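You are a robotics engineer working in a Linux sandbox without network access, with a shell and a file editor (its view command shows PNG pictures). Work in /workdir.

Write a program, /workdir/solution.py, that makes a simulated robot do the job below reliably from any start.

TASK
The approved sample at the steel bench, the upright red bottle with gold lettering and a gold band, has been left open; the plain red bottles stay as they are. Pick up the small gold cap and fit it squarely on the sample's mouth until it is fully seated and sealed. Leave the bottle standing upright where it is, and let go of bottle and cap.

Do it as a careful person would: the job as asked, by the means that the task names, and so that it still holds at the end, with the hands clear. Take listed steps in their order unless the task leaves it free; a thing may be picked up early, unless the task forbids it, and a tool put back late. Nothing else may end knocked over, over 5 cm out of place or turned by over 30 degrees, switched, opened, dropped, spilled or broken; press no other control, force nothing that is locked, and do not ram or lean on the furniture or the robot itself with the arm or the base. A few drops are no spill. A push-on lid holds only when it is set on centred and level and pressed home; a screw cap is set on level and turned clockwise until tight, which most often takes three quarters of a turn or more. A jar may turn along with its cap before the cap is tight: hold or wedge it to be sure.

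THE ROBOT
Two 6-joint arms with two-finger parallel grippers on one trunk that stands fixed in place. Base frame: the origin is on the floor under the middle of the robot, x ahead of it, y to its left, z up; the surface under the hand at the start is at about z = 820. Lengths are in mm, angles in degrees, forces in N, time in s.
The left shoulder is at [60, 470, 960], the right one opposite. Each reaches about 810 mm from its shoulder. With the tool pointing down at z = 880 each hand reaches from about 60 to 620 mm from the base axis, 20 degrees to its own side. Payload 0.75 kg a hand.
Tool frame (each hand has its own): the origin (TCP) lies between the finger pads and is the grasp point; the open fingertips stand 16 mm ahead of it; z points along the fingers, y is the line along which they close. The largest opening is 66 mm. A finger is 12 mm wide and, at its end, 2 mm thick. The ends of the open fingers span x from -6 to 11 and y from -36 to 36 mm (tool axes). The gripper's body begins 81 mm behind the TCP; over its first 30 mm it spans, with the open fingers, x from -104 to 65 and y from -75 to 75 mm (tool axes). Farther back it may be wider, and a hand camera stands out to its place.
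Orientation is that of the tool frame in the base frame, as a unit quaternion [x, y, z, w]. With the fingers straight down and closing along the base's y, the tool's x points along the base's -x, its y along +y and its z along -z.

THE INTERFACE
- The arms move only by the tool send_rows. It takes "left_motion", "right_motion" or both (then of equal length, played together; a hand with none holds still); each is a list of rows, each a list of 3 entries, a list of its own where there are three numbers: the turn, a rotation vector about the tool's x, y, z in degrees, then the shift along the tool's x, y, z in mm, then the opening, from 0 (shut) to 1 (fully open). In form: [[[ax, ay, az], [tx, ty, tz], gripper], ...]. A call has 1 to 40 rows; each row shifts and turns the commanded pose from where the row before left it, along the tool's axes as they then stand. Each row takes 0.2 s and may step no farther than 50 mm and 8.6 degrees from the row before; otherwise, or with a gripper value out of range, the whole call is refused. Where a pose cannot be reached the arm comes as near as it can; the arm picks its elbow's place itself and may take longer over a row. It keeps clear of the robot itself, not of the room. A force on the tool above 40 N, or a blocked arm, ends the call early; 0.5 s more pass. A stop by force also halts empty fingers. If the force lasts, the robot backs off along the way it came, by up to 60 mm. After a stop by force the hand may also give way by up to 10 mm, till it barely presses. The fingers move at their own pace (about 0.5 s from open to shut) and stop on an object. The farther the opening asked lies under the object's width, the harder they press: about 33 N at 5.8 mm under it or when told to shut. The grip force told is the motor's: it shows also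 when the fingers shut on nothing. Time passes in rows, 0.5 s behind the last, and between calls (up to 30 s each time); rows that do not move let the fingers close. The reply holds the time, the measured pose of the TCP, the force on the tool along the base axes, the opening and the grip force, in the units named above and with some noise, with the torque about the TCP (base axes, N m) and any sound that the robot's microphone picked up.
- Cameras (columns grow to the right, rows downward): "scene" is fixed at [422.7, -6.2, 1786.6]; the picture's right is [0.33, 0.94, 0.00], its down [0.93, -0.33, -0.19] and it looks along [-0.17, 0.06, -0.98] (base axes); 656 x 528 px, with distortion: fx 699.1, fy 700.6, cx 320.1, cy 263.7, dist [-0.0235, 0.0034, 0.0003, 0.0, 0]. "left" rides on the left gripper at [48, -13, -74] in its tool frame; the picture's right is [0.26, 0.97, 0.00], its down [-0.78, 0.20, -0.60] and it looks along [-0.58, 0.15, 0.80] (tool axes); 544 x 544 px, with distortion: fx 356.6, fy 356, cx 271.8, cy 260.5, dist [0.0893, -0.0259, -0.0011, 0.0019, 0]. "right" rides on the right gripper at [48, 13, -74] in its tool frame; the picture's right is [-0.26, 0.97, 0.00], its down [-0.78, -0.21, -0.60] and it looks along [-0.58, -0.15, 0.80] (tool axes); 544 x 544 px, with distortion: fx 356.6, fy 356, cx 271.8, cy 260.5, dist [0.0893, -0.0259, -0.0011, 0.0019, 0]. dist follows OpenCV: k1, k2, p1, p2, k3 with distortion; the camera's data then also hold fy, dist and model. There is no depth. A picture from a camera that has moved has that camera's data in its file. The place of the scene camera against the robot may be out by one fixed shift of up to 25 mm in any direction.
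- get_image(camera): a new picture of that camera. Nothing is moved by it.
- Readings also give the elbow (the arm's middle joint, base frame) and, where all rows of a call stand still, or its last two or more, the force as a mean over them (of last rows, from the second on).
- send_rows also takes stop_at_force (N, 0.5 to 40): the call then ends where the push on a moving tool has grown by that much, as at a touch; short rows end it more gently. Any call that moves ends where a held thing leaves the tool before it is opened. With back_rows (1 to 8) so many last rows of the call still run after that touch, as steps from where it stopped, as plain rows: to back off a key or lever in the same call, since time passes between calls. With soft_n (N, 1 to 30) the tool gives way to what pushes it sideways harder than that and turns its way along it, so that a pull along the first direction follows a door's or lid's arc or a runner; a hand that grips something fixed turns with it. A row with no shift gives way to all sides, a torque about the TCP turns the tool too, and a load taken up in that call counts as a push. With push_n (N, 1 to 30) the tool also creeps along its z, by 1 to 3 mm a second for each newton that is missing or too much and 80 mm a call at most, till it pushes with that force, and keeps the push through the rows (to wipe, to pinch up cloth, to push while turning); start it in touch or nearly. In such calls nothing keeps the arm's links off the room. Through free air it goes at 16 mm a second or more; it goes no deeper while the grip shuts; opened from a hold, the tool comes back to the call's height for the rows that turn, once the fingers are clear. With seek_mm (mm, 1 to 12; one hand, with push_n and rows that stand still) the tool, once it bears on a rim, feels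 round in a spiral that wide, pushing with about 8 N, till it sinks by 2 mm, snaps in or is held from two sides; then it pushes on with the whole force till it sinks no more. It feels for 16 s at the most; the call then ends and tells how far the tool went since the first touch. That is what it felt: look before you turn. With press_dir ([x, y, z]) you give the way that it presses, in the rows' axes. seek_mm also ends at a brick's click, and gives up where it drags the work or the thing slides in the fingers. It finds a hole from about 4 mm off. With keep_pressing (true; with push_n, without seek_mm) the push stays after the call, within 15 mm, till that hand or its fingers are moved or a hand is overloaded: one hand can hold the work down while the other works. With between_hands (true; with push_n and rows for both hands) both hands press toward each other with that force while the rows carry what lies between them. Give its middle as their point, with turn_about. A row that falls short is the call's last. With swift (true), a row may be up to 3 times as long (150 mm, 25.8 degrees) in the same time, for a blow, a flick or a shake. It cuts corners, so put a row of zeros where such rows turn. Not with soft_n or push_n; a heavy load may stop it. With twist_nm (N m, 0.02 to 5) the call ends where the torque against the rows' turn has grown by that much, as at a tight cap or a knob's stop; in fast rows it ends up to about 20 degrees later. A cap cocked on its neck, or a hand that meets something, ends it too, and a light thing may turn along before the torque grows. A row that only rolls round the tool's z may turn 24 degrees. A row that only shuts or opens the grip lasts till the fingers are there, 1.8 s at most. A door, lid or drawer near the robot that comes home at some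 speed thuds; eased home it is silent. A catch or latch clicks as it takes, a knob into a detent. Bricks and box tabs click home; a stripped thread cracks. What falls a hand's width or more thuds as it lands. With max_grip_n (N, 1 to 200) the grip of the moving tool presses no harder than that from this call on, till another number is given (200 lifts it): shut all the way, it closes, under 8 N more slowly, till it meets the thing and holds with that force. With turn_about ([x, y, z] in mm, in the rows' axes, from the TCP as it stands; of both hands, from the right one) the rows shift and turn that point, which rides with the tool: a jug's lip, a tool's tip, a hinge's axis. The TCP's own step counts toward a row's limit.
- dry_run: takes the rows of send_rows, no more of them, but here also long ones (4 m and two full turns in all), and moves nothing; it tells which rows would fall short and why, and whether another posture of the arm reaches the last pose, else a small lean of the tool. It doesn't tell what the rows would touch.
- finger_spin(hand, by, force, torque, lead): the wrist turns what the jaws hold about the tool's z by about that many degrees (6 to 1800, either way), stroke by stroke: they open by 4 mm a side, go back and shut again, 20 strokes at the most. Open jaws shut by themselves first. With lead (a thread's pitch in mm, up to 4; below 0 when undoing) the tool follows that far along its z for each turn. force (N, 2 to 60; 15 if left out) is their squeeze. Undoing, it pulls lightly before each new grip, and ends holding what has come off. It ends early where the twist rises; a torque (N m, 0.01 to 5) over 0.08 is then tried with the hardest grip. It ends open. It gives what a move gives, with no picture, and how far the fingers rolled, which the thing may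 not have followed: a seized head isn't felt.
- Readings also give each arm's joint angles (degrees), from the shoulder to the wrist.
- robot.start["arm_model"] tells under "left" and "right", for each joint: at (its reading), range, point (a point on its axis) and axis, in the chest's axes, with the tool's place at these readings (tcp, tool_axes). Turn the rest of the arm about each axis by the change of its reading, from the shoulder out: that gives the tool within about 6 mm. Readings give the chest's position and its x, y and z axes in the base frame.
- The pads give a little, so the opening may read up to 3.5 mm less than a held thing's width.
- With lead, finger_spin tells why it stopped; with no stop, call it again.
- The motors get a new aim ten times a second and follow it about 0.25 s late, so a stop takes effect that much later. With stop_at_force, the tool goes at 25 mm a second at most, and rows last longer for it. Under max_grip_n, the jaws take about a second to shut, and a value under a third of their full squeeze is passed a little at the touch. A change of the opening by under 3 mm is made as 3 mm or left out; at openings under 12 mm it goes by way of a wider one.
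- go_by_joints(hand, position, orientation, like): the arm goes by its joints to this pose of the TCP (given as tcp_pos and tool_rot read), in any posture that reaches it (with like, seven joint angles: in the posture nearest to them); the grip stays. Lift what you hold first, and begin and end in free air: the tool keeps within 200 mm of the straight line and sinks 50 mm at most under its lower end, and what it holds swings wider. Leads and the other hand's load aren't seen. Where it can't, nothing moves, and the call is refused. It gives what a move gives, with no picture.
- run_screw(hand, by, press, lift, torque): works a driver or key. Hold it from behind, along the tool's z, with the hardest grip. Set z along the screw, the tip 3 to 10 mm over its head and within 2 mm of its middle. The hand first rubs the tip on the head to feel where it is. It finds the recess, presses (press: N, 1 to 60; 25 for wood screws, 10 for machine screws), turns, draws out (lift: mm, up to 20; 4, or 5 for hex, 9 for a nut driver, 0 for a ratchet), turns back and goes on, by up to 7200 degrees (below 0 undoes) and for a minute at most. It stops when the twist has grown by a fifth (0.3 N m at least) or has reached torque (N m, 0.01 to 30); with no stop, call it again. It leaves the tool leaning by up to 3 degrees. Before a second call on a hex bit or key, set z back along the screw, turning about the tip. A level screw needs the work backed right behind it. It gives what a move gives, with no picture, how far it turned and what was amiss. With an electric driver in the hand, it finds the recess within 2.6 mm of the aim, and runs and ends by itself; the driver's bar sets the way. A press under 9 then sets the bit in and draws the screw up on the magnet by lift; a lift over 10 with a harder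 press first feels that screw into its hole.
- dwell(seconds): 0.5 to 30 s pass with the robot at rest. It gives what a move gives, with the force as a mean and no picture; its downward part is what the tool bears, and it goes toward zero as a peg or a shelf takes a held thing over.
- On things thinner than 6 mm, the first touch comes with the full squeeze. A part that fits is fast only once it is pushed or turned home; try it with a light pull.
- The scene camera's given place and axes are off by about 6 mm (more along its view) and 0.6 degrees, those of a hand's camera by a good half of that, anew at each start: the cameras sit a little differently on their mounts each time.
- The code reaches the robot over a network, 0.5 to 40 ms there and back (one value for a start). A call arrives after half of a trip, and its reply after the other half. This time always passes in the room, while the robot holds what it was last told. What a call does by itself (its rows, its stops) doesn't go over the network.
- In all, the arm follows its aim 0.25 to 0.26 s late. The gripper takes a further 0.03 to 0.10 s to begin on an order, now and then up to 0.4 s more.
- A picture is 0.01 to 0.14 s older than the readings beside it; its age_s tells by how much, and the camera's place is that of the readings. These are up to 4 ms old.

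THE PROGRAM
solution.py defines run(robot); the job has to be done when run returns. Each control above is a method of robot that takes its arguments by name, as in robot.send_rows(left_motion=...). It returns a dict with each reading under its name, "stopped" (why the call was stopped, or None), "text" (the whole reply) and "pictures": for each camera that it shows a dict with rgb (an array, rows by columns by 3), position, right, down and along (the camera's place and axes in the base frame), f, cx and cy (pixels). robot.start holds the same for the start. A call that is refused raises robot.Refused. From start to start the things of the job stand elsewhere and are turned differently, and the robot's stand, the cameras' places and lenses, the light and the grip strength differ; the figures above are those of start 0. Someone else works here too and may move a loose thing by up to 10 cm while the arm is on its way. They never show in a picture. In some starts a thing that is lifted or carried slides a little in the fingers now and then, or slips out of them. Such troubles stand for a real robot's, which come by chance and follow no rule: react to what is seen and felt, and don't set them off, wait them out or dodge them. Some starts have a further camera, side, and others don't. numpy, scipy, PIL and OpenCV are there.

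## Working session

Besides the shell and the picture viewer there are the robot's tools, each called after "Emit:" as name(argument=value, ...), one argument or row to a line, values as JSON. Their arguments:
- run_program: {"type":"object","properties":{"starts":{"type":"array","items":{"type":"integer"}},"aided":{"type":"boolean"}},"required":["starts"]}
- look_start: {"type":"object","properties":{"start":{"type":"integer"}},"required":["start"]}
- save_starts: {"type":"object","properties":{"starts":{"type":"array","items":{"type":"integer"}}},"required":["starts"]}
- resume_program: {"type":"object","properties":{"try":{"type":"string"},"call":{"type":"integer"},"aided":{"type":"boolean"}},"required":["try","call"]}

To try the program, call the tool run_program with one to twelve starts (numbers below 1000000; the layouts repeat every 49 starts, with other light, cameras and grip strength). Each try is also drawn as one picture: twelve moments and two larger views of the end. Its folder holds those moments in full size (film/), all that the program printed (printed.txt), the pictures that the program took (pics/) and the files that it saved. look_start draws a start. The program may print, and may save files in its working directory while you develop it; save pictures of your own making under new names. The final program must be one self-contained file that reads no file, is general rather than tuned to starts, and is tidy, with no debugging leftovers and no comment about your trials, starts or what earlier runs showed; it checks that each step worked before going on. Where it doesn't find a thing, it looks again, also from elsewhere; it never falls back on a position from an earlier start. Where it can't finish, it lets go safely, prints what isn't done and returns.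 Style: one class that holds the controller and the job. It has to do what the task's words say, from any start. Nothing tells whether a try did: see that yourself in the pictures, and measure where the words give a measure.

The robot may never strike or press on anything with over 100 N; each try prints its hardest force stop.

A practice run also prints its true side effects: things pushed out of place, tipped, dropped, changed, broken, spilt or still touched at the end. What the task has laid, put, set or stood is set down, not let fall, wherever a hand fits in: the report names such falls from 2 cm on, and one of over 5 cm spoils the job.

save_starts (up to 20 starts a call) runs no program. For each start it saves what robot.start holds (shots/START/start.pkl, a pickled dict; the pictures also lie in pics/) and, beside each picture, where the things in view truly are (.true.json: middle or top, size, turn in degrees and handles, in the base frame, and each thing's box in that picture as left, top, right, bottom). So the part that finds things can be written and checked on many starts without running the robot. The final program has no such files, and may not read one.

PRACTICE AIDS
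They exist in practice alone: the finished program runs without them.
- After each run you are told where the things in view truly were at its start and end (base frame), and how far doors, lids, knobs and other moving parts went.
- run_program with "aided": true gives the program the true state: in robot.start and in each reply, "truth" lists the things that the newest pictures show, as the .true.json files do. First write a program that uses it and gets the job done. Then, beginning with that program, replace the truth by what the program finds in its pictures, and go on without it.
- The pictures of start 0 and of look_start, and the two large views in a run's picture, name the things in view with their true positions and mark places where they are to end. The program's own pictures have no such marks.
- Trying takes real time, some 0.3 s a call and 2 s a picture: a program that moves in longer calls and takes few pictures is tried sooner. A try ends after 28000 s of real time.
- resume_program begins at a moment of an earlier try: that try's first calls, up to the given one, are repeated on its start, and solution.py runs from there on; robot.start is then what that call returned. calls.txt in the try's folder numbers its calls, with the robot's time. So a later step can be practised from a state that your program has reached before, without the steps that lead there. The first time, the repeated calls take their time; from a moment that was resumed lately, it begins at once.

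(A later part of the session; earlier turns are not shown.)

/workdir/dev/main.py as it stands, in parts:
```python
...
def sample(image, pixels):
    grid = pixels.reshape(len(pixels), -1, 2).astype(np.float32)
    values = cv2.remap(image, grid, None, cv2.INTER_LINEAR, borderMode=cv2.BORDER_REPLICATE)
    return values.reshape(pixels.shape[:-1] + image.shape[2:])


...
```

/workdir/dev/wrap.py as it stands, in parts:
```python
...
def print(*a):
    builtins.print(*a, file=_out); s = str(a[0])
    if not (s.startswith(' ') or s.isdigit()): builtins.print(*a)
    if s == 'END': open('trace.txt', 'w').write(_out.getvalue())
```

Emit:
run_program(
  starts=[61,62,63,64,65,66,67,68,69,70,71,72],
  aided=false,
)

```text
start 61: the program ran to its end; ended at 70 s after 56 calls; force stops 0; side effects: none; picture: runs/020_start61/film.png
truly, at the start (base frame, mm): approved sample bottle middle [390.0, 34.0, 942.0], turned -90.0 degrees; gold bottle cap middle [450.0, 234.0, 833.0], turned -90.0 degrees; bench scale middle [380.0, 34.0, 829.0], turned -90.0 degrees; bench scale tare button middle [294.0, -21.0, 839.0], slid to -0.0 (shut 0.0, open 2.0); green rubber squeegee middle [560.0, 344.0, 822.0], turned -102.0 degrees; plain red bottle middle [575.0, 454.0, 924.0], turned -10.0 degrees
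truly, at the end (base frame, mm): approved sample bottle middle [390.0, 34.0, 942.0], turned -90.0 degrees; gold bottle cap middle [390.0, 34.0, 1037.0], turned -110.0 degrees; bench scale tare button middle [294.0, -21.0, 839.0], slid to -0.0 (shut 0.0, open 2.0); bench scale middle [380.0, 34.0, 829.0], turned -90.0 degrees; gold band decal middle [533.0, -205.0, 820.0], its own corners [[517.0, -130.0, 820.0], [523.0, -280.0, 820.0], [549.0, -280.0, 820.0], [543.0, -130.0, 820.0]], 100% lying open
truly, parts that move: bench scale tare button slides from 0 (shut) to 2 (open) mm: -0 at the start, -0 to -0 on the way, -0 at the end; conveyor main switch turns from 0 (shut) to 90 (open) degrees: 90 at the start, 90 to 90 on the way, 90 at the end
Done: the cap is seated on the sample.

start 62: the program ran to its end; ended at 72 s after 59 calls; force stops 0; side effects: none; picture: runs/020_start62/film.png
truly, at the start (base frame, mm): approved sample bottle middle [340.0, -58.0, 942.0], turned -90.0 degrees; bench scale tare button middle [244.0, -113.0, 839.0], slid to -0.0 (shut 0.0, open 2.0); bench scale middle [330.0, -58.0, 829.0], turned -90.0 degrees; gold bottle cap middle [400.0, 142.0, 833.0], turned -90.0 degrees; gold band decal middle [483.0, -255.0, 820.0], its own corners [[467.0, -181.0, 820.0], [473.0, -331.0, 820.0], [499.0, -330.0, 820.0], [493.0, -180.0, 820.0]], 100% lying open; plain red bottle middle [525.0, 362.0, 924.0], turned -10.0 degrees; green rubber squeegee middle [510.0, 252.0, 822.0], turned -102.0 degrees
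truly, at the end (base frame, mm): approved sample bottle middle [340.0, -57.0, 942.0], turned -90.0 degrees; gold bottle cap middle [340.0, -57.0, 1037.0], turned -112.0 degrees; bench scale tare button middle [244.0, -113.0, 839.0], slid to -0.0 (shut 0.0, open 2.0); bench scale middle [330.0, -58.0, 829.0], turned -90.0 degrees; plain red bottle middle [525.0, 362.0, 924.0], turned -10.0 degrees; gold band decal middle [483.0, -255.0, 820.0], its own corners [[467.0, -181.0, 820.0], [473.0, -331.0, 820.0], [499.0, -330.0, 820.0], [493.0, -180.0, 820.0]], 100% lying open; green rubber squeegee middle [510.0, 252.0, 822.0], turned -102.0 degrees; gold band decal middle [526.0, -255.0, 820.0], its own corners [[513.0, -180.0, 820.0], [513.0, -330.0, 820.0], [539.0, -330.0, 820.0], [539.0, -180.0, 820.0]], 100% lying open; film with spare decals middle [528.0, -285.0, 820.0], its own corners [[460.0, -165.0, 820.0], [460.0, -405.0, 820.0], [595.0, -405.0, 820.0], [595.0, -165.0, 820.0]], 100% lying open; gold name decal middle [526.0, -372.0, 820.0], its own corners [[476.0, -357.0, 820.0], [478.0, -393.0, 820.0], [576.0, -388.0, 820.0], [574.0, -352.0, 820.0]], 100% lying open
truly, parts that move: bench scale tare button slides from 0 (shut) to 2 (open) mm: -0 at the start, -0 to -0 on the way, -0 at the end; conveyor main switch turns from 0 (shut) to 90 (open) degrees: 90 at the start, 90 to 90 on the way, 90 at the end; speed dial turns from 0 (shut) to 180 (open) degrees: 90 at the start, 90 to 90 on the way, 90 at the end; green start key slides from 0 (shut) to 6 (open) mm: -0 at the start, -0 to -0 on the way, -0 at the end; red stop key slides from 0 (shut) to 6 (open) mm: -0 at the start, -0 to -0 on the way, -0 at the end; emergency stop slides from 0 (shut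) to 9 (open) mm: 0 at the start, 0 to 0 on the way, 0 at the end
Done: the cap is seated on the sample.

start 63: the program ran to its end; ended at 81 s after 65 calls; force stops 0; side effects: none; picture: runs/020_start63/film.png
truly, at the start (base frame, mm): approved sample bottle middle [340.0, -50.0, 942.0], turned -90.0 degrees; bench scale tare button middle [244.0, -105.0, 839.0], slid to -0.0 (shut 0.0, open 2.0); bench scale middle [330.0, -50.0, 829.0], turned -90.0 degrees; gold bottle cap middle [400.0, 150.0, 833.0], turned -90.0 degrees; plain red bottle middle [525.0, 370.0, 924.0], turned -10.0 degrees; green rubber squeegee middle [510.0, 260.0, 822.0], turned -102.0 degrees; steel water bowl middle [585.0, 100.0, 850.0], turned -90.0 degrees; plain red bottle middle [640.0, 280.0, 924.0], turned -90.0 degrees; gold band decal middle [483.0, -255.0, 820.0], its own corners [[467.0, -181.0, 820.0], [473.0, -331.0, 820.0], [499.0, -330.0, 820.0], [493.0, -180.0, 820.0]], 100% lying open; gold band decal middle [526.0, -255.0, 820.0], its own corners [[513.0, -180.0, 820.0], [513.0, -330.0, 820.0], [539.0, -330.0, 820.0], [539.0, -180.0, 820.0]], 100% lying open
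truly, at the end (base frame, mm): approved sample bottle middle [340.0, -50.0, 942.0], turned -90.0 degrees; gold bottle cap middle [340.0, -50.0, 1037.0], turned -110.0 degrees; bench scale tare button middle [244.0, -105.0, 839.0], slid to -0.0 (shut 0.0, open 2.0); bench scale middle [330.0, -50.0, 829.0], turned -90.0 degrees; plain red bottle middle [525.0, 370.0, 924.0], turned -10.0 degrees; gold band decal middle [483.0, -255.0, 820.0], its own corners [[467.0, -181.0, 820.0], [473.0, -331.0, 820.0], [499.0, -330.0, 820.0], [493.0, -180.0, 820.0]], 100% lying open; green rubber squeegee middle [510.0, 260.0, 822.0], turned -102.0 degrees; gold band decal middle [526.0, -255.0, 820.0], its own corners [[513.0, -180.0, 820.0], [513.0, -330.0, 820.0], [539.0, -330.0, 820.0], [539.0, -180.0, 820.0]], 100% lying open; film with spare decals middle [528.0, -285.0, 820.0], its own corners [[460.0, -165.0, 820.0], [460.0, -405.0, 820.0], [595.0, -405.0, 820.0], [595.0, -165.0, 820.0]], 100% lying open; gold name decal middle [526.0, -372.0, 820.0], its own corners [[476.0, -357.0, 820.0], [478.0, -393.0, 820.0], [576.0, -388.0, 820.0], [574.0, -352.0, 820.0]], 100% lying open
truly, parts that move: bench scale tare button slides from 0 (shut) to 2 (open) mm: -0 at the start, -0 to -0 on the way, -0 at the end; conveyor main switch turns from 0 (shut) to 90 (open) degrees: 90 at the start, 90 to 90 on the way, 90 at the end; speed dial turns from 0 (shut) to 180 (open) degrees: 90 at the start, 90 to 90 on the way, 90 at the end; green start key slides from 0 (shut) to 6 (open) mm: -0 at the start, -0 to -0 on the way, -0 at the end; red stop key slides from 0 (shut) to 6 (open) mm: -0 at the start, -0 to -0 on the way, -0 at the end
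Done: the cap is seated on the sample.

start 64: the program ran to its end; ended at 87 s after 69 calls; force stops 0; side effects: none; picture: runs/020_start64/film.png
truly, at the start (base frame, mm): approved sample bottle middle [440.0, -54.0, 942.0], turned -90.0 degrees; bench scale tare button middle [344.0, -109.0, 839.0], slid to -0.0 (shut 0.0, open 2.0); bench scale middle [430.0, -54.0, 829.0], turned -90.0 degrees; gold bottle cap middle [500.0, 146.0, 833.0], turned -90.0 degrees
truly, at the end (base frame, mm): approved sample bottle middle [440.0, -54.0, 942.0], turned -91.0 degrees; gold bottle cap middle [440.0, -54.0, 1037.0], turned -108.0 degrees; bench scale tare button middle [344.0, -109.0, 839.0], slid to -0.0 (shut 0.0, open 2.0); bench scale middle [430.0, -54.0, 829.0], turned -90.0 degrees
truly, parts that move: bench scale tare button slides from 0 (shut) to 2 (open) mm: -0 at the start, -0 to -0 on the way, -0 at the end; conveyor main switch turns from 0 (shut) to 90 (open) degrees: 90 at the start, 90 to 90 on the way, 90 at the end; speed dial turns from 0 (shut) to 180 (open) degrees: 90 at the start, 90 to 90 on the way, 90 at the end; green start key slides from 0 (shut) to 6 (open) mm: -0 at the start, -0 to -0 on the way, -0 at the end; red stop key slides from 0 (shut) to 6 (open) mm: -0 at the start, -0 to -0 on the way, -0 at the end; emergency stop slides from 0 (shut) to 9 (open) mm: 0 at the start, 0 to 0 on the way, 0 at the end
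Done: the cap is seated on the sample.

start 65: the program ran to its end; ended at 77 s after 62 calls; force stops 0; side effects: none; picture: runs/020_start65/film.png
truly, at the start (base frame, mm): approved sample bottle middle [350.0, -100.0, 942.0], turned -90.0 degrees; bench scale tare button middle [254.0, -155.0, 839.0], slid to -0.0 (shut 0.0, open 2.0); bench scale middle [340.0, -100.0, 829.0], turned -90.0 degrees; gold bottle cap middle [410.0, 100.0, 833.0], turned -90.0 degrees; gold band decal middle [533.0, -205.0, 820.0], its own corners [[517.0, -131.0, 820.0], [523.0, -281.0, 820.0], [549.0, -280.0, 820.0], [543.0, -130.0, 820.0]], 100% lying open; gold band decal middle [576.0, -205.0, 820.0], its own corners [[563.0, -130.0, 820.0], [563.0, -280.0, 820.0], [589.0, -280.0, 820.0], [589.0, -130.0, 820.0]], 100% lying open; plain red bottle middle [535.0, 320.0, 924.0], turned -10.0 degrees; green rubber squeegee middle [520.0, 210.0, 822.0], turned -102.0 degrees; film with spare decals middle [578.0, -235.0, 820.0], its own corners [[510.0, -115.0, 820.0], [510.0, -355.0, 820.0], [645.0, -355.0, 820.0], [645.0, -115.0, 820.0]], 100% lying open; steel water bowl middle [595.0, 50.0, 850.0], turned -90.0 degrees
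truly, at the end (base frame, mm): approved sample bottle middle [350.0, -100.0, 942.0], turned -90.0 degrees; gold bottle cap middle [350.0, -100.0, 1037.0], turned -110.0 degrees; bench scale tare button middle [254.0, -155.0, 839.0], slid to -0.0 (shut 0.0, open 2.0); bench scale middle [340.0, -100.0, 829.0], turned -90.0 degrees; plain red bottle middle [535.0, 320.0, 924.0], turned -10.0 degrees; green rubber squeegee middle [520.0, 210.0, 822.0], turned -102.0 degrees; gold band decal middle [533.0, -205.0, 820.0], its own corners [[517.0, -131.0, 820.0], [523.0, -281.0, 820.0], [549.0, -280.0, 820.0], [543.0, -130.0, 820.0]], 100% lying open
truly, parts that move: bench scale tare button slides from 0 (shut) to 2 (open) mm: -0 at the start, -0 to -0 on the way, -0 at the end; conveyor main switch turns from 0 (shut) to 90 (open) degrees: 90 at the start, 90 to 90 on the way, 90 at the end; speed dial turns from 0 (shut) to 180 (open) degrees: 90 at the start, 90 to 90 on the way, 90 at the end; green start key slides from 0 (shut) to 6 (open) mm: -0 at the start, -0 to -0 on the way, -0 at the end; red stop key slides from 0 (shut) to 6 (open) mm: -0 at the start, -0 to -0 on the way, -0 at the end; emergency stop slides from 0 (shut) to 9 (open) mm: 0 at the start, 0 to 0 on the way, 0 at the end
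Done: the cap is seated on the sample.

start 66: the program ran to its end; ended at 155 s after 121 calls; force stops 0; side effects: none; picture: runs/020_start66/film.png
truly, at the start (base frame, mm): approved sample bottle middle [440.0, -70.0, 942.0], turned -90.0 degrees; bench scale tare button middle [344.0, -125.0, 839.0], slid to -0.0 (shut 0.0, open 2.0); bench scale middle [430.0, -70.0, 829.0], turned -90.0 degrees; gold bottle cap middle [500.0, 130.0, 833.0], turned -90.0 degrees
truly, at the end (base frame, mm): approved sample bottle middle [440.0, -70.0, 942.0], turned -90.0 degrees; gold bottle cap middle [440.0, -70.0, 1037.0], turned -110.0 degrees; bench scale tare button middle [344.0, -125.0, 839.0], slid to -0.0 (shut 0.0, open 2.0); bench scale middle [430.0, -70.0, 829.0], turned -90.0 degrees
truly, parts that move: bench scale tare button slides from 0 (shut) to 2 (open) mm: -0 at the start, -0 to -0 on the way, -0 at the end; conveyor main switch turns from 0 (shut) to 90 (open) degrees: 90 at the start, 90 to 90 on the way, 90 at the end; speed dial turns from 0 (shut) to 180 (open) degrees: 90 at the start, 90 to 90 on the way, 90 at the end; green start key slides from 0 (shut) to 6 (open) mm: -0 at the start, -0 to -0 on the way, -0 at the end; red stop key slides from 0 (shut) to 6 (open) mm: -0 at the start, -0 to -0 on the way, -0 at the end; emergency stop slides from 0 (shut) to 9 (open) mm: 0 at the start, 0 to 0 on the way, 0 at the end
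Done: the cap is seated on the sample.

start 67: the program ran to its end; ended at 121 s after 96 calls; force stops 0; side effects: none; picture: runs/020_start67/film.png
truly, at the start (base frame, mm): approved sample bottle middle [390.0, -85.0, 942.0], turned -90.0 degrees; bench scale tare button middle [294.0, -140.0, 839.0], slid to -0.0 (shut 0.0, open 2.0); bench scale middle [380.0, -85.0, 829.0], turned -90.0 degrees; gold bottle cap middle [450.0, 115.0, 833.0], turned -90.0 degrees
truly, at the end (base frame, mm): approved sample bottle middle [390.0, -85.0, 942.0], turned -90.0 degrees; gold bottle cap middle [390.0, -85.0, 1037.0], turned -100.0 degrees; bench scale tare button middle [294.0, -140.0, 839.0], slid to -0.0 (shut 0.0, open 2.0); bench scale middle [380.0, -85.0, 829.0], turned -90.0 degrees; plain red bottle middle [575.0, 335.0, 924.0], turned -10.0 degrees; gold band decal middle [533.0, -255.0, 820.0], its own corners [[517.0, -180.0, 820.0], [523.0, -330.0, 820.0], [549.0, -330.0, 820.0], [543.0, -180.0, 820.0]], 100% lying open
truly, parts that move: bench scale tare button slides from 0 (shut) to 2 (open) mm: -0 at the start, -0 to -0 on the way, -0 at the end; conveyor main switch turns from 0 (shut) to 90 (open) degrees: 90 at the start, 90 to 90 on the way, 90 at the end; speed dial turns from 0 (shut) to 180 (open) degrees: 90 at the start, 90 to 90 on the way, 90 at the end; green start key slides from 0 (shut) to 6 (open) mm: -0 at the start, -0 to -0 on the way, -0 at the end; red stop key slides from 0 (shut) to 6 (open) mm: -0 at the start, -0 to -0 on the way, -0 at the end; emergency stop slides from 0 (shut) to 9 (open) mm: 0 at the start, 0 to 0 on the way, 0 at the end
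Done: the cap is seated on the sample.

start 68: the program ran to its end; ended at 152 s after 118 calls; force stops 0; side effects: none; picture: runs/020_start68/film.png
truly, at the start (base frame, mm): approved sample bottle middle [440.0, -127.0, 942.0], turned -90.0 degrees; bench scale tare button middle [344.0, -182.0, 839.0], slid to -0.0 (shut 0.0, open 2.0); bench scale middle [430.0, -127.0, 829.0], turned -90.0 degrees; gold bottle cap middle [500.0, 73.0, 833.0], turned -90.0 degrees
truly, at the end (base frame, mm): approved sample bottle middle [440.0, -127.0, 942.0], turned -90.0 degrees; gold bottle cap middle [440.0, -127.0, 1037.0], turned -101.0 degrees; bench scale tare button middle [344.0, -182.0, 839.0], slid to -0.0 (shut 0.0, open 2.0); bench scale middle [430.0, -127.0, 829.0], turned -90.0 degrees
truly, parts that move: bench scale tare button slides from 0 (shut) to 2 (open) mm: -0 at the start, -0 to -0 on the way, -0 at the end; conveyor main switch turns from 0 (shut) to 90 (open) degrees: 90 at the start, 90 to 90 on the way, 90 at the end; speed dial turns from 0 (shut) to 180 (open) degrees: 90 at the start, 90 to 90 on the way, 90 at the end; green start key slides from 0 (shut) to 6 (open) mm: -0 at the start, -0 to -0 on the way, -0 at the end; red stop key slides from 0 (shut) to 6 (open) mm: -0 at the start, -0 to -0 on the way, -0 at the end; emergency stop slides from 0 (shut) to 9 (open) mm: 0 at the start, 0 to 0 on the way, 0 at the end
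Done: the cap is seated on the sample.

start 69: the program ran to its end; ended at 70 s after 56 calls; force stops 0; side effects: none; picture: runs/020_start69/film.png
truly, at the start (base frame, mm): approved sample bottle middle [390.0, -54.0, 942.0], turned -90.0 degrees; bench scale tare button middle [294.0, -109.0, 839.0], slid to -0.0 (shut 0.0, open 2.0); bench scale middle [380.0, -54.0, 829.0], turned -90.0 degrees; gold bottle cap middle [450.0, 146.0, 833.0], turned -90.0 degrees
truly, at the end (base frame, mm): approved sample bottle middle [390.0, -54.0, 942.0], turned -90.0 degrees; gold bottle cap middle [390.0, -54.0, 1037.0], turned -108.0 degrees; bench scale tare button middle [294.0, -109.0, 839.0], slid to -0.0 (shut 0.0, open 2.0); bench scale middle [380.0, -54.0, 829.0], turned -90.0 degrees; plain red bottle middle [575.0, 366.0, 924.0], turned -10.0 degrees; gold band decal middle [533.0, -305.0, 820.0], its own corners [[517.0, -230.0, 820.0], [523.0, -380.0, 820.0], [549.0, -380.0, 820.0], [543.0, -230.0, 820.0]], 100% lying open
truly, parts that move: bench scale tare button slides from 0 (shut) to 2 (open) mm: -0 at the start, -0 to -0 on the way, -0 at the end; conveyor main switch turns from 0 (shut) to 90 (open) degrees: 90 at the start, 90 to 90 on the way, 90 at the end; speed dial turns from 0 (shut) to 180 (open) degrees: 90 at the start, 90 to 90 on the way, 90 at the end; green start key slides from 0 (shut) to 6 (open) mm: -0 at the start, -0 to -0 on the way, -0 at the end
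Done: the cap is seated on the sample.

start 70: the program ran to its end; ended at 151 s after 125 calls; force stops 0; side effects: none; picture: runs/020_start70/film.png
truly, at the start (base frame, mm): approved sample bottle middle [390.0, -134.0, 942.0], turned -90.0 degrees; bench scale tare button middle [294.0, -189.0, 839.0], slid to -0.0 (shut 0.0, open 2.0); bench scale middle [380.0, -134.0, 829.0], turned -90.0 degrees; water spray trigger middle [640.0, 585.0, 1000.0], turned to -0.0 degrees (shut 0.0, open 20.0); plain red bottle middle [575.0, 286.0, 924.0], turned -10.0 degrees; gold band decal middle [533.0, -305.0, 820.0], its own corners [[517.0, -231.0, 820.0], [523.0, -381.0, 820.0], [549.0, -380.0, 820.0], [543.0, -230.0, 820.0]], 100% lying open; gold bottle cap middle [450.0, 66.0, 833.0], turned -90.0 degrees; gold band decal middle [576.0, -305.0, 820.0], its own corners [[563.0, -230.0, 820.0], [563.0, -380.0, 820.0], [589.0, -380.0, 820.0], [589.0, -230.0, 820.0]], 100% lying open
truly, at the end (base frame, mm): approved sample bottle middle [389.0, -134.0, 942.0], turned -89.0 degrees; gold bottle cap middle [389.0, -134.0, 1037.0], turned -89.0 degrees; bench scale tare button middle [294.0, -189.0, 839.0], slid to -0.0 (shut 0.0, open 2.0); bench scale middle [380.0, -134.0, 829.0], turned -90.0 degrees; plain red bottle middle [575.0, 286.0, 924.0], turned -10.0 degrees; gold band decal middle [533.0, -305.0, 820.0], its own corners [[517.0, -231.0, 820.0], [523.0, -381.0, 820.0], [549.0, -380.0, 820.0], [543.0, -230.0, 820.0]], 100% lying open
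truly, parts that move: bench scale tare button slides from 0 (shut) to 2 (open) mm: -0 at the start, -0 to -0 on the way, -0 at the end; water spray trigger turns from 0 (shut) to 20 (open) degrees: -0 at the start, -0 to -0 on the way, -0 at the end; conveyor main switch turns from 0 (shut) to 90 (open) degrees: 90 at the start, 90 to 90 on the way, 90 at the end; speed dial turns from 0 (shut) to 180 (open) degrees: 90 at the start, 90 to 90 on the way, 90 at the end; green start key slides from 0 (shut) to 6 (open) mm: -0 at the start, -0 to -0 on the way, -0 at the end; red stop key slides from 0 (shut) to 6 (open) mm: -0 at the start, -0 to -0 on the way, -0 at the end; emergency stop slides from 0 (shut) to 9 (open) mm: 0 at the start, 0 to 0 on the way, 0 at the end
Done: the cap is seated on the sample.

start 71: the program ran to its end; ended at 74 s after 60 calls; force stops 0; side effects: none; picture: runs/020_start71/film.png
truly, at the start (base frame, mm): approved sample bottle middle [390.0, -21.0, 942.0], turned -90.0 degrees; bench scale tare button middle [294.0, -76.0, 839.0], slid to -0.0 (shut 0.0, open 2.0); bench scale middle [380.0, -21.0, 829.0], turned -90.0 degrees; gold bottle cap middle [450.0, 179.0, 833.0], turned -90.0 degrees; plain red bottle middle [575.0, 399.0, 924.0], turned -10.0 degrees; green rubber squeegee middle [560.0, 289.0, 822.0], turned -102.0 degrees
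truly, at the end (base frame, mm): approved sample bottle middle [390.0, -21.0, 942.0], turned -90.0 degrees; gold bottle cap middle [390.0, -21.0, 1037.0], turned -109.0 degrees; bench scale tare button middle [294.0, -76.0, 839.0], slid to -0.0 (shut 0.0, open 2.0); bench scale middle [380.0, -21.0, 829.0], turned -90.0 degrees; plain red bottle middle [575.0, 399.0, 924.0], turned -10.0 degrees; gold band decal middle [533.0, -255.0, 820.0], its own corners [[517.0, -180.0, 820.0], [523.0, -330.0, 820.0], [549.0, -330.0, 820.0], [543.0, -180.0, 820.0]], 100% lying open
truly, parts that move: bench scale tare button slides from 0 (shut) to 2 (open) mm: -0 at the start, -0 to -0 on the way, -0 at the end; conveyor main switch turns from 0 (shut) to 90 (open) degrees: 90 at the start, 90 to 90 on the way, 90 at the end; speed dial turns from 0 (shut) to 180 (open) degrees: 90 at the start, 90 to 90 on the way, 90 at the end
Done: the cap is seated on the sample.

start 72: the program ran to its end; ended at 75 s after 60 calls; force stops 0; side effects: none; picture: runs/020_start72/film.png
truly, at the start (base frame, mm): approved sample bottle middle [354.0, -100.0, 942.0], turned -90.0 degrees; bench scale tare button middle [258.0, -155.0, 839.0], slid to -0.0 (shut 0.0, open 2.0); bench scale middle [344.0, -100.0, 829.0], turned -90.0 degrees; gold bottle cap middle [414.0, 100.0, 833.0], turned -90.0 degrees; gold band decal middle [533.0, -205.0, 820.0], its own corners [[517.0, -131.0, 820.0], [523.0, -281.0, 820.0], [549.0, -280.0, 820.0], [543.0, -130.0, 820.0]], 100% lying open; plain red bottle middle [539.0, 320.0, 924.0], turned -10.0 degrees; gold band decal middle [576.0, -205.0, 820.0], its own corners [[563.0, -130.0, 820.0], [563.0, -280.0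, 820.0], [589.0, -280.0, 820.0], [589.0, -130.0, 820.0]], 100% lying open; green rubber squeegee middle [524.0, 210.0, 822.0], turned -102.0 degrees; film with spare decals middle [578.0, -235.0, 820.0], its own corners [[510.0, -115.0, 820.0], [510.0, -355.0, 820.0], [645.0, -355.0, 820.0], [645.0, -115.0, 820.0]], 100% lying open
truly, at the end (base frame, mm): approved sample bottle middle [354.0, -100.0, 942.0], turned -90.0 degrees; gold bottle cap middle [354.0, -100.0, 1037.0], turned -109.0 degrees; bench scale tare button middle [258.0, -155.0, 839.0], slid to -0.0 (shut 0.0, open 2.0); bench scale middle [344.0, -100.0, 829.0], turned -90.0 degrees; plain red bottle middle [539.0, 320.0, 924.0], turned -10.0 degrees; green rubber squeegee middle [524.0, 210.0, 822.0], turned -102.0 degrees; gold band decal middle [533.0, -205.0, 820.0], its own corners [[517.0, -131.0, 820.0], [523.0, -281.0, 820.0], [549.0, -280.0, 820.0], [543.0, -130.0, 820.0]], 100% lying open
truly, parts that move: bench scale tare button slides from 0 (shut) to 2 (open) mm: -0 at the start, -0 to -0 on the way, -0 at the end; conveyor main switch turns from 0 (shut) to 90 (open) degrees: 90 at the start, 90 to 90 on the way, 90 at the end; speed dial turns from 0 (shut) to 180 (open) degrees: 90 at the start, 90 to 90 on the way, 90 at the end; green start key slides from 0 (shut) to 6 (open) mm: -0 at the start, -0 to -0 on the way, -0 at the end; red stop key slides from 0 (shut) to 6 (open) mm: -0 at the start, -0 to -0 on the way, -0 at the end; emergency stop slides from 0 (shut) to 9 (open) mm: 0 at the start, 0 to 0 on the way, 0 at the end
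Done: the cap is seated on the sample.
```

View /workdir/runs/020_start66/film.png

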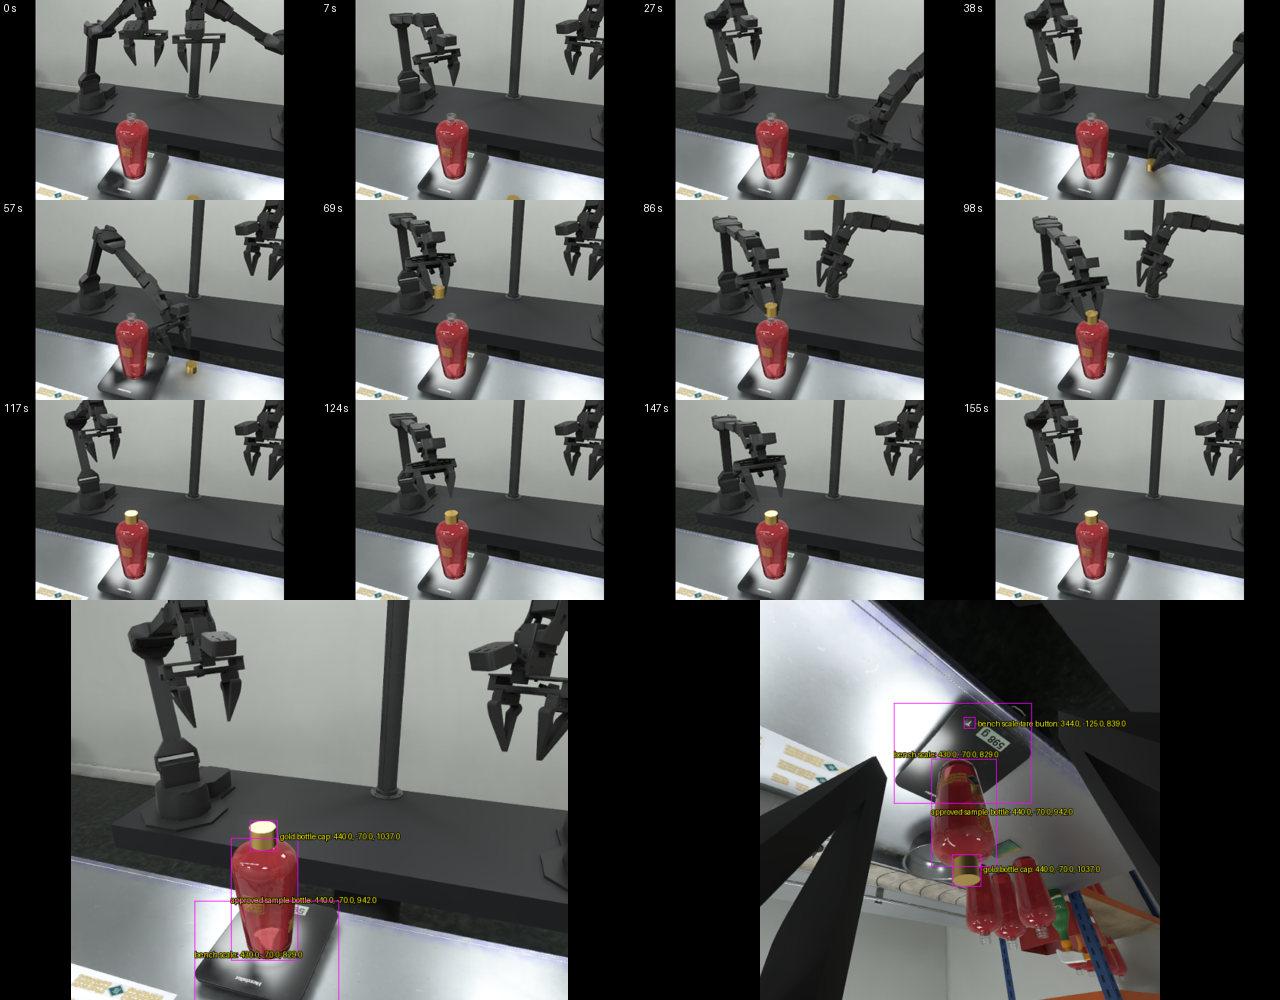

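```bash
cd /workdir && cat runs/020_start66/calls.txt | head -130 | cut -c1-110 | awk 'NR<8 || NR>115'; ls runs/020_start66 runs/020_start66/pics | head -50
```

```text
1 2.1 s go_by_joints
2 4.0 s go_by_joints
3 4.0 s get_image
4 6.4 s send_rows
5 6.4 s get_image
6 6.9 s get_image
7 9.1 s send_rows
116 146.8 s send_rows
117 149.7 s send_rows
118 149.7 s get_image
119 152.1 s send_rows
120 152.1 s get_image
121 154.9 s send_rows
runs/020_start66:
calls.txt
film
film.png
pics
printed.txt
solution.py

runs/020_start66/pics:
000_left.json
000_left.png
000_right.json
000_right.png
000_scene.json
000_scene.png
000_side.json
000_side.png
003_scene.json
003_scene.png
005_right.json
005_right.png
006_scene.json
006_scene.png
011_left.json
011_left.png
016_left.json
016_left.png
021_left.json
021_left.png
023_left.json
023_left.png
025_left.json
025_left.png
052_right.json
052_right.png
056_right.json
056_right.png
058_right.json
058_right.png
063_right.json
063_right.png
067_right.json
067_right.png
068_left.json
068_left.png
071_right.json
071_right.png
072_left.json
072_left.png
078_right.json
```

```bash
cd /workdir && cat dev/main.py dev/wrap.py > solution.py; python - <<'E'
import random
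random.seed(5)
L=[n for n in random.sample(range(200,999999),120) if n%49<40]
for i in range(0,84,12): print(L[i:i+12])
E
cat dev/dist.py
```

```text
[268053, 376151, 724185, 988430, 882588, 776039, 683904, 967327, 555987, 30614, 881368, 488440]
[813851, 989381, 261350, 54572, 164670, 118905, 390053, 910831, 258750, 399453, 570374, 107127]
[602020, 261642, 13951, 766901, 428177, 191120, 961057, 909796, 803121, 167557, 836069, 75625]
[145708, 648142, 647645, 466644, 133053, 2061, 913934, 5771, 219830, 811371, 226148, 174113]
[914985, 174771, 303558, 329087, 208750, 565616, 918877, 710956, 656325, 214926, 190693, 986884]
[724390, 206642, 937356, 313502, 22818, 378935, 174217, 981449, 152979, 276826, 68503, 348174]
[316197, 857306, 632606, 614813, 3747, 625129, 711065, 742252, 325214, 372812, 321131, 504297]
from ld import *
for run in sorted(sum([glob.glob('runs/'+a) for a in sys.argv[1:]],[])):
    try: L,F=load(run)
    except Exception: continue
    for a,b in zip(L,L[1:]):
        if not(a.get('cap') and b.get('cap') and a.get('bot')): continue
        A,B=a['reading'],b['reading']
        held=[h for h in('left','right') if 5<A[h+'_gripper_width']<50]
        d=np.array(b['cap']['centre'])-a['cap']['centre']
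        if not held and np.linalg.norm(d)>5: print(run,b['n'],b['tag'],'cap moved',d)
        if np.linalg.norm(np.array(b['bot']['centre'])-a['bot']['centre'])>3: print(run,b['n'],b['tag'],'bottle moved')
        if b.get('stopped'): print(run,b['n'],b['tag'],b['stopped'])
        for l in b['text'].split('\n'):
            if l.startswith('heard') and 'snap' not in l: print(run,b['n'],l)
```

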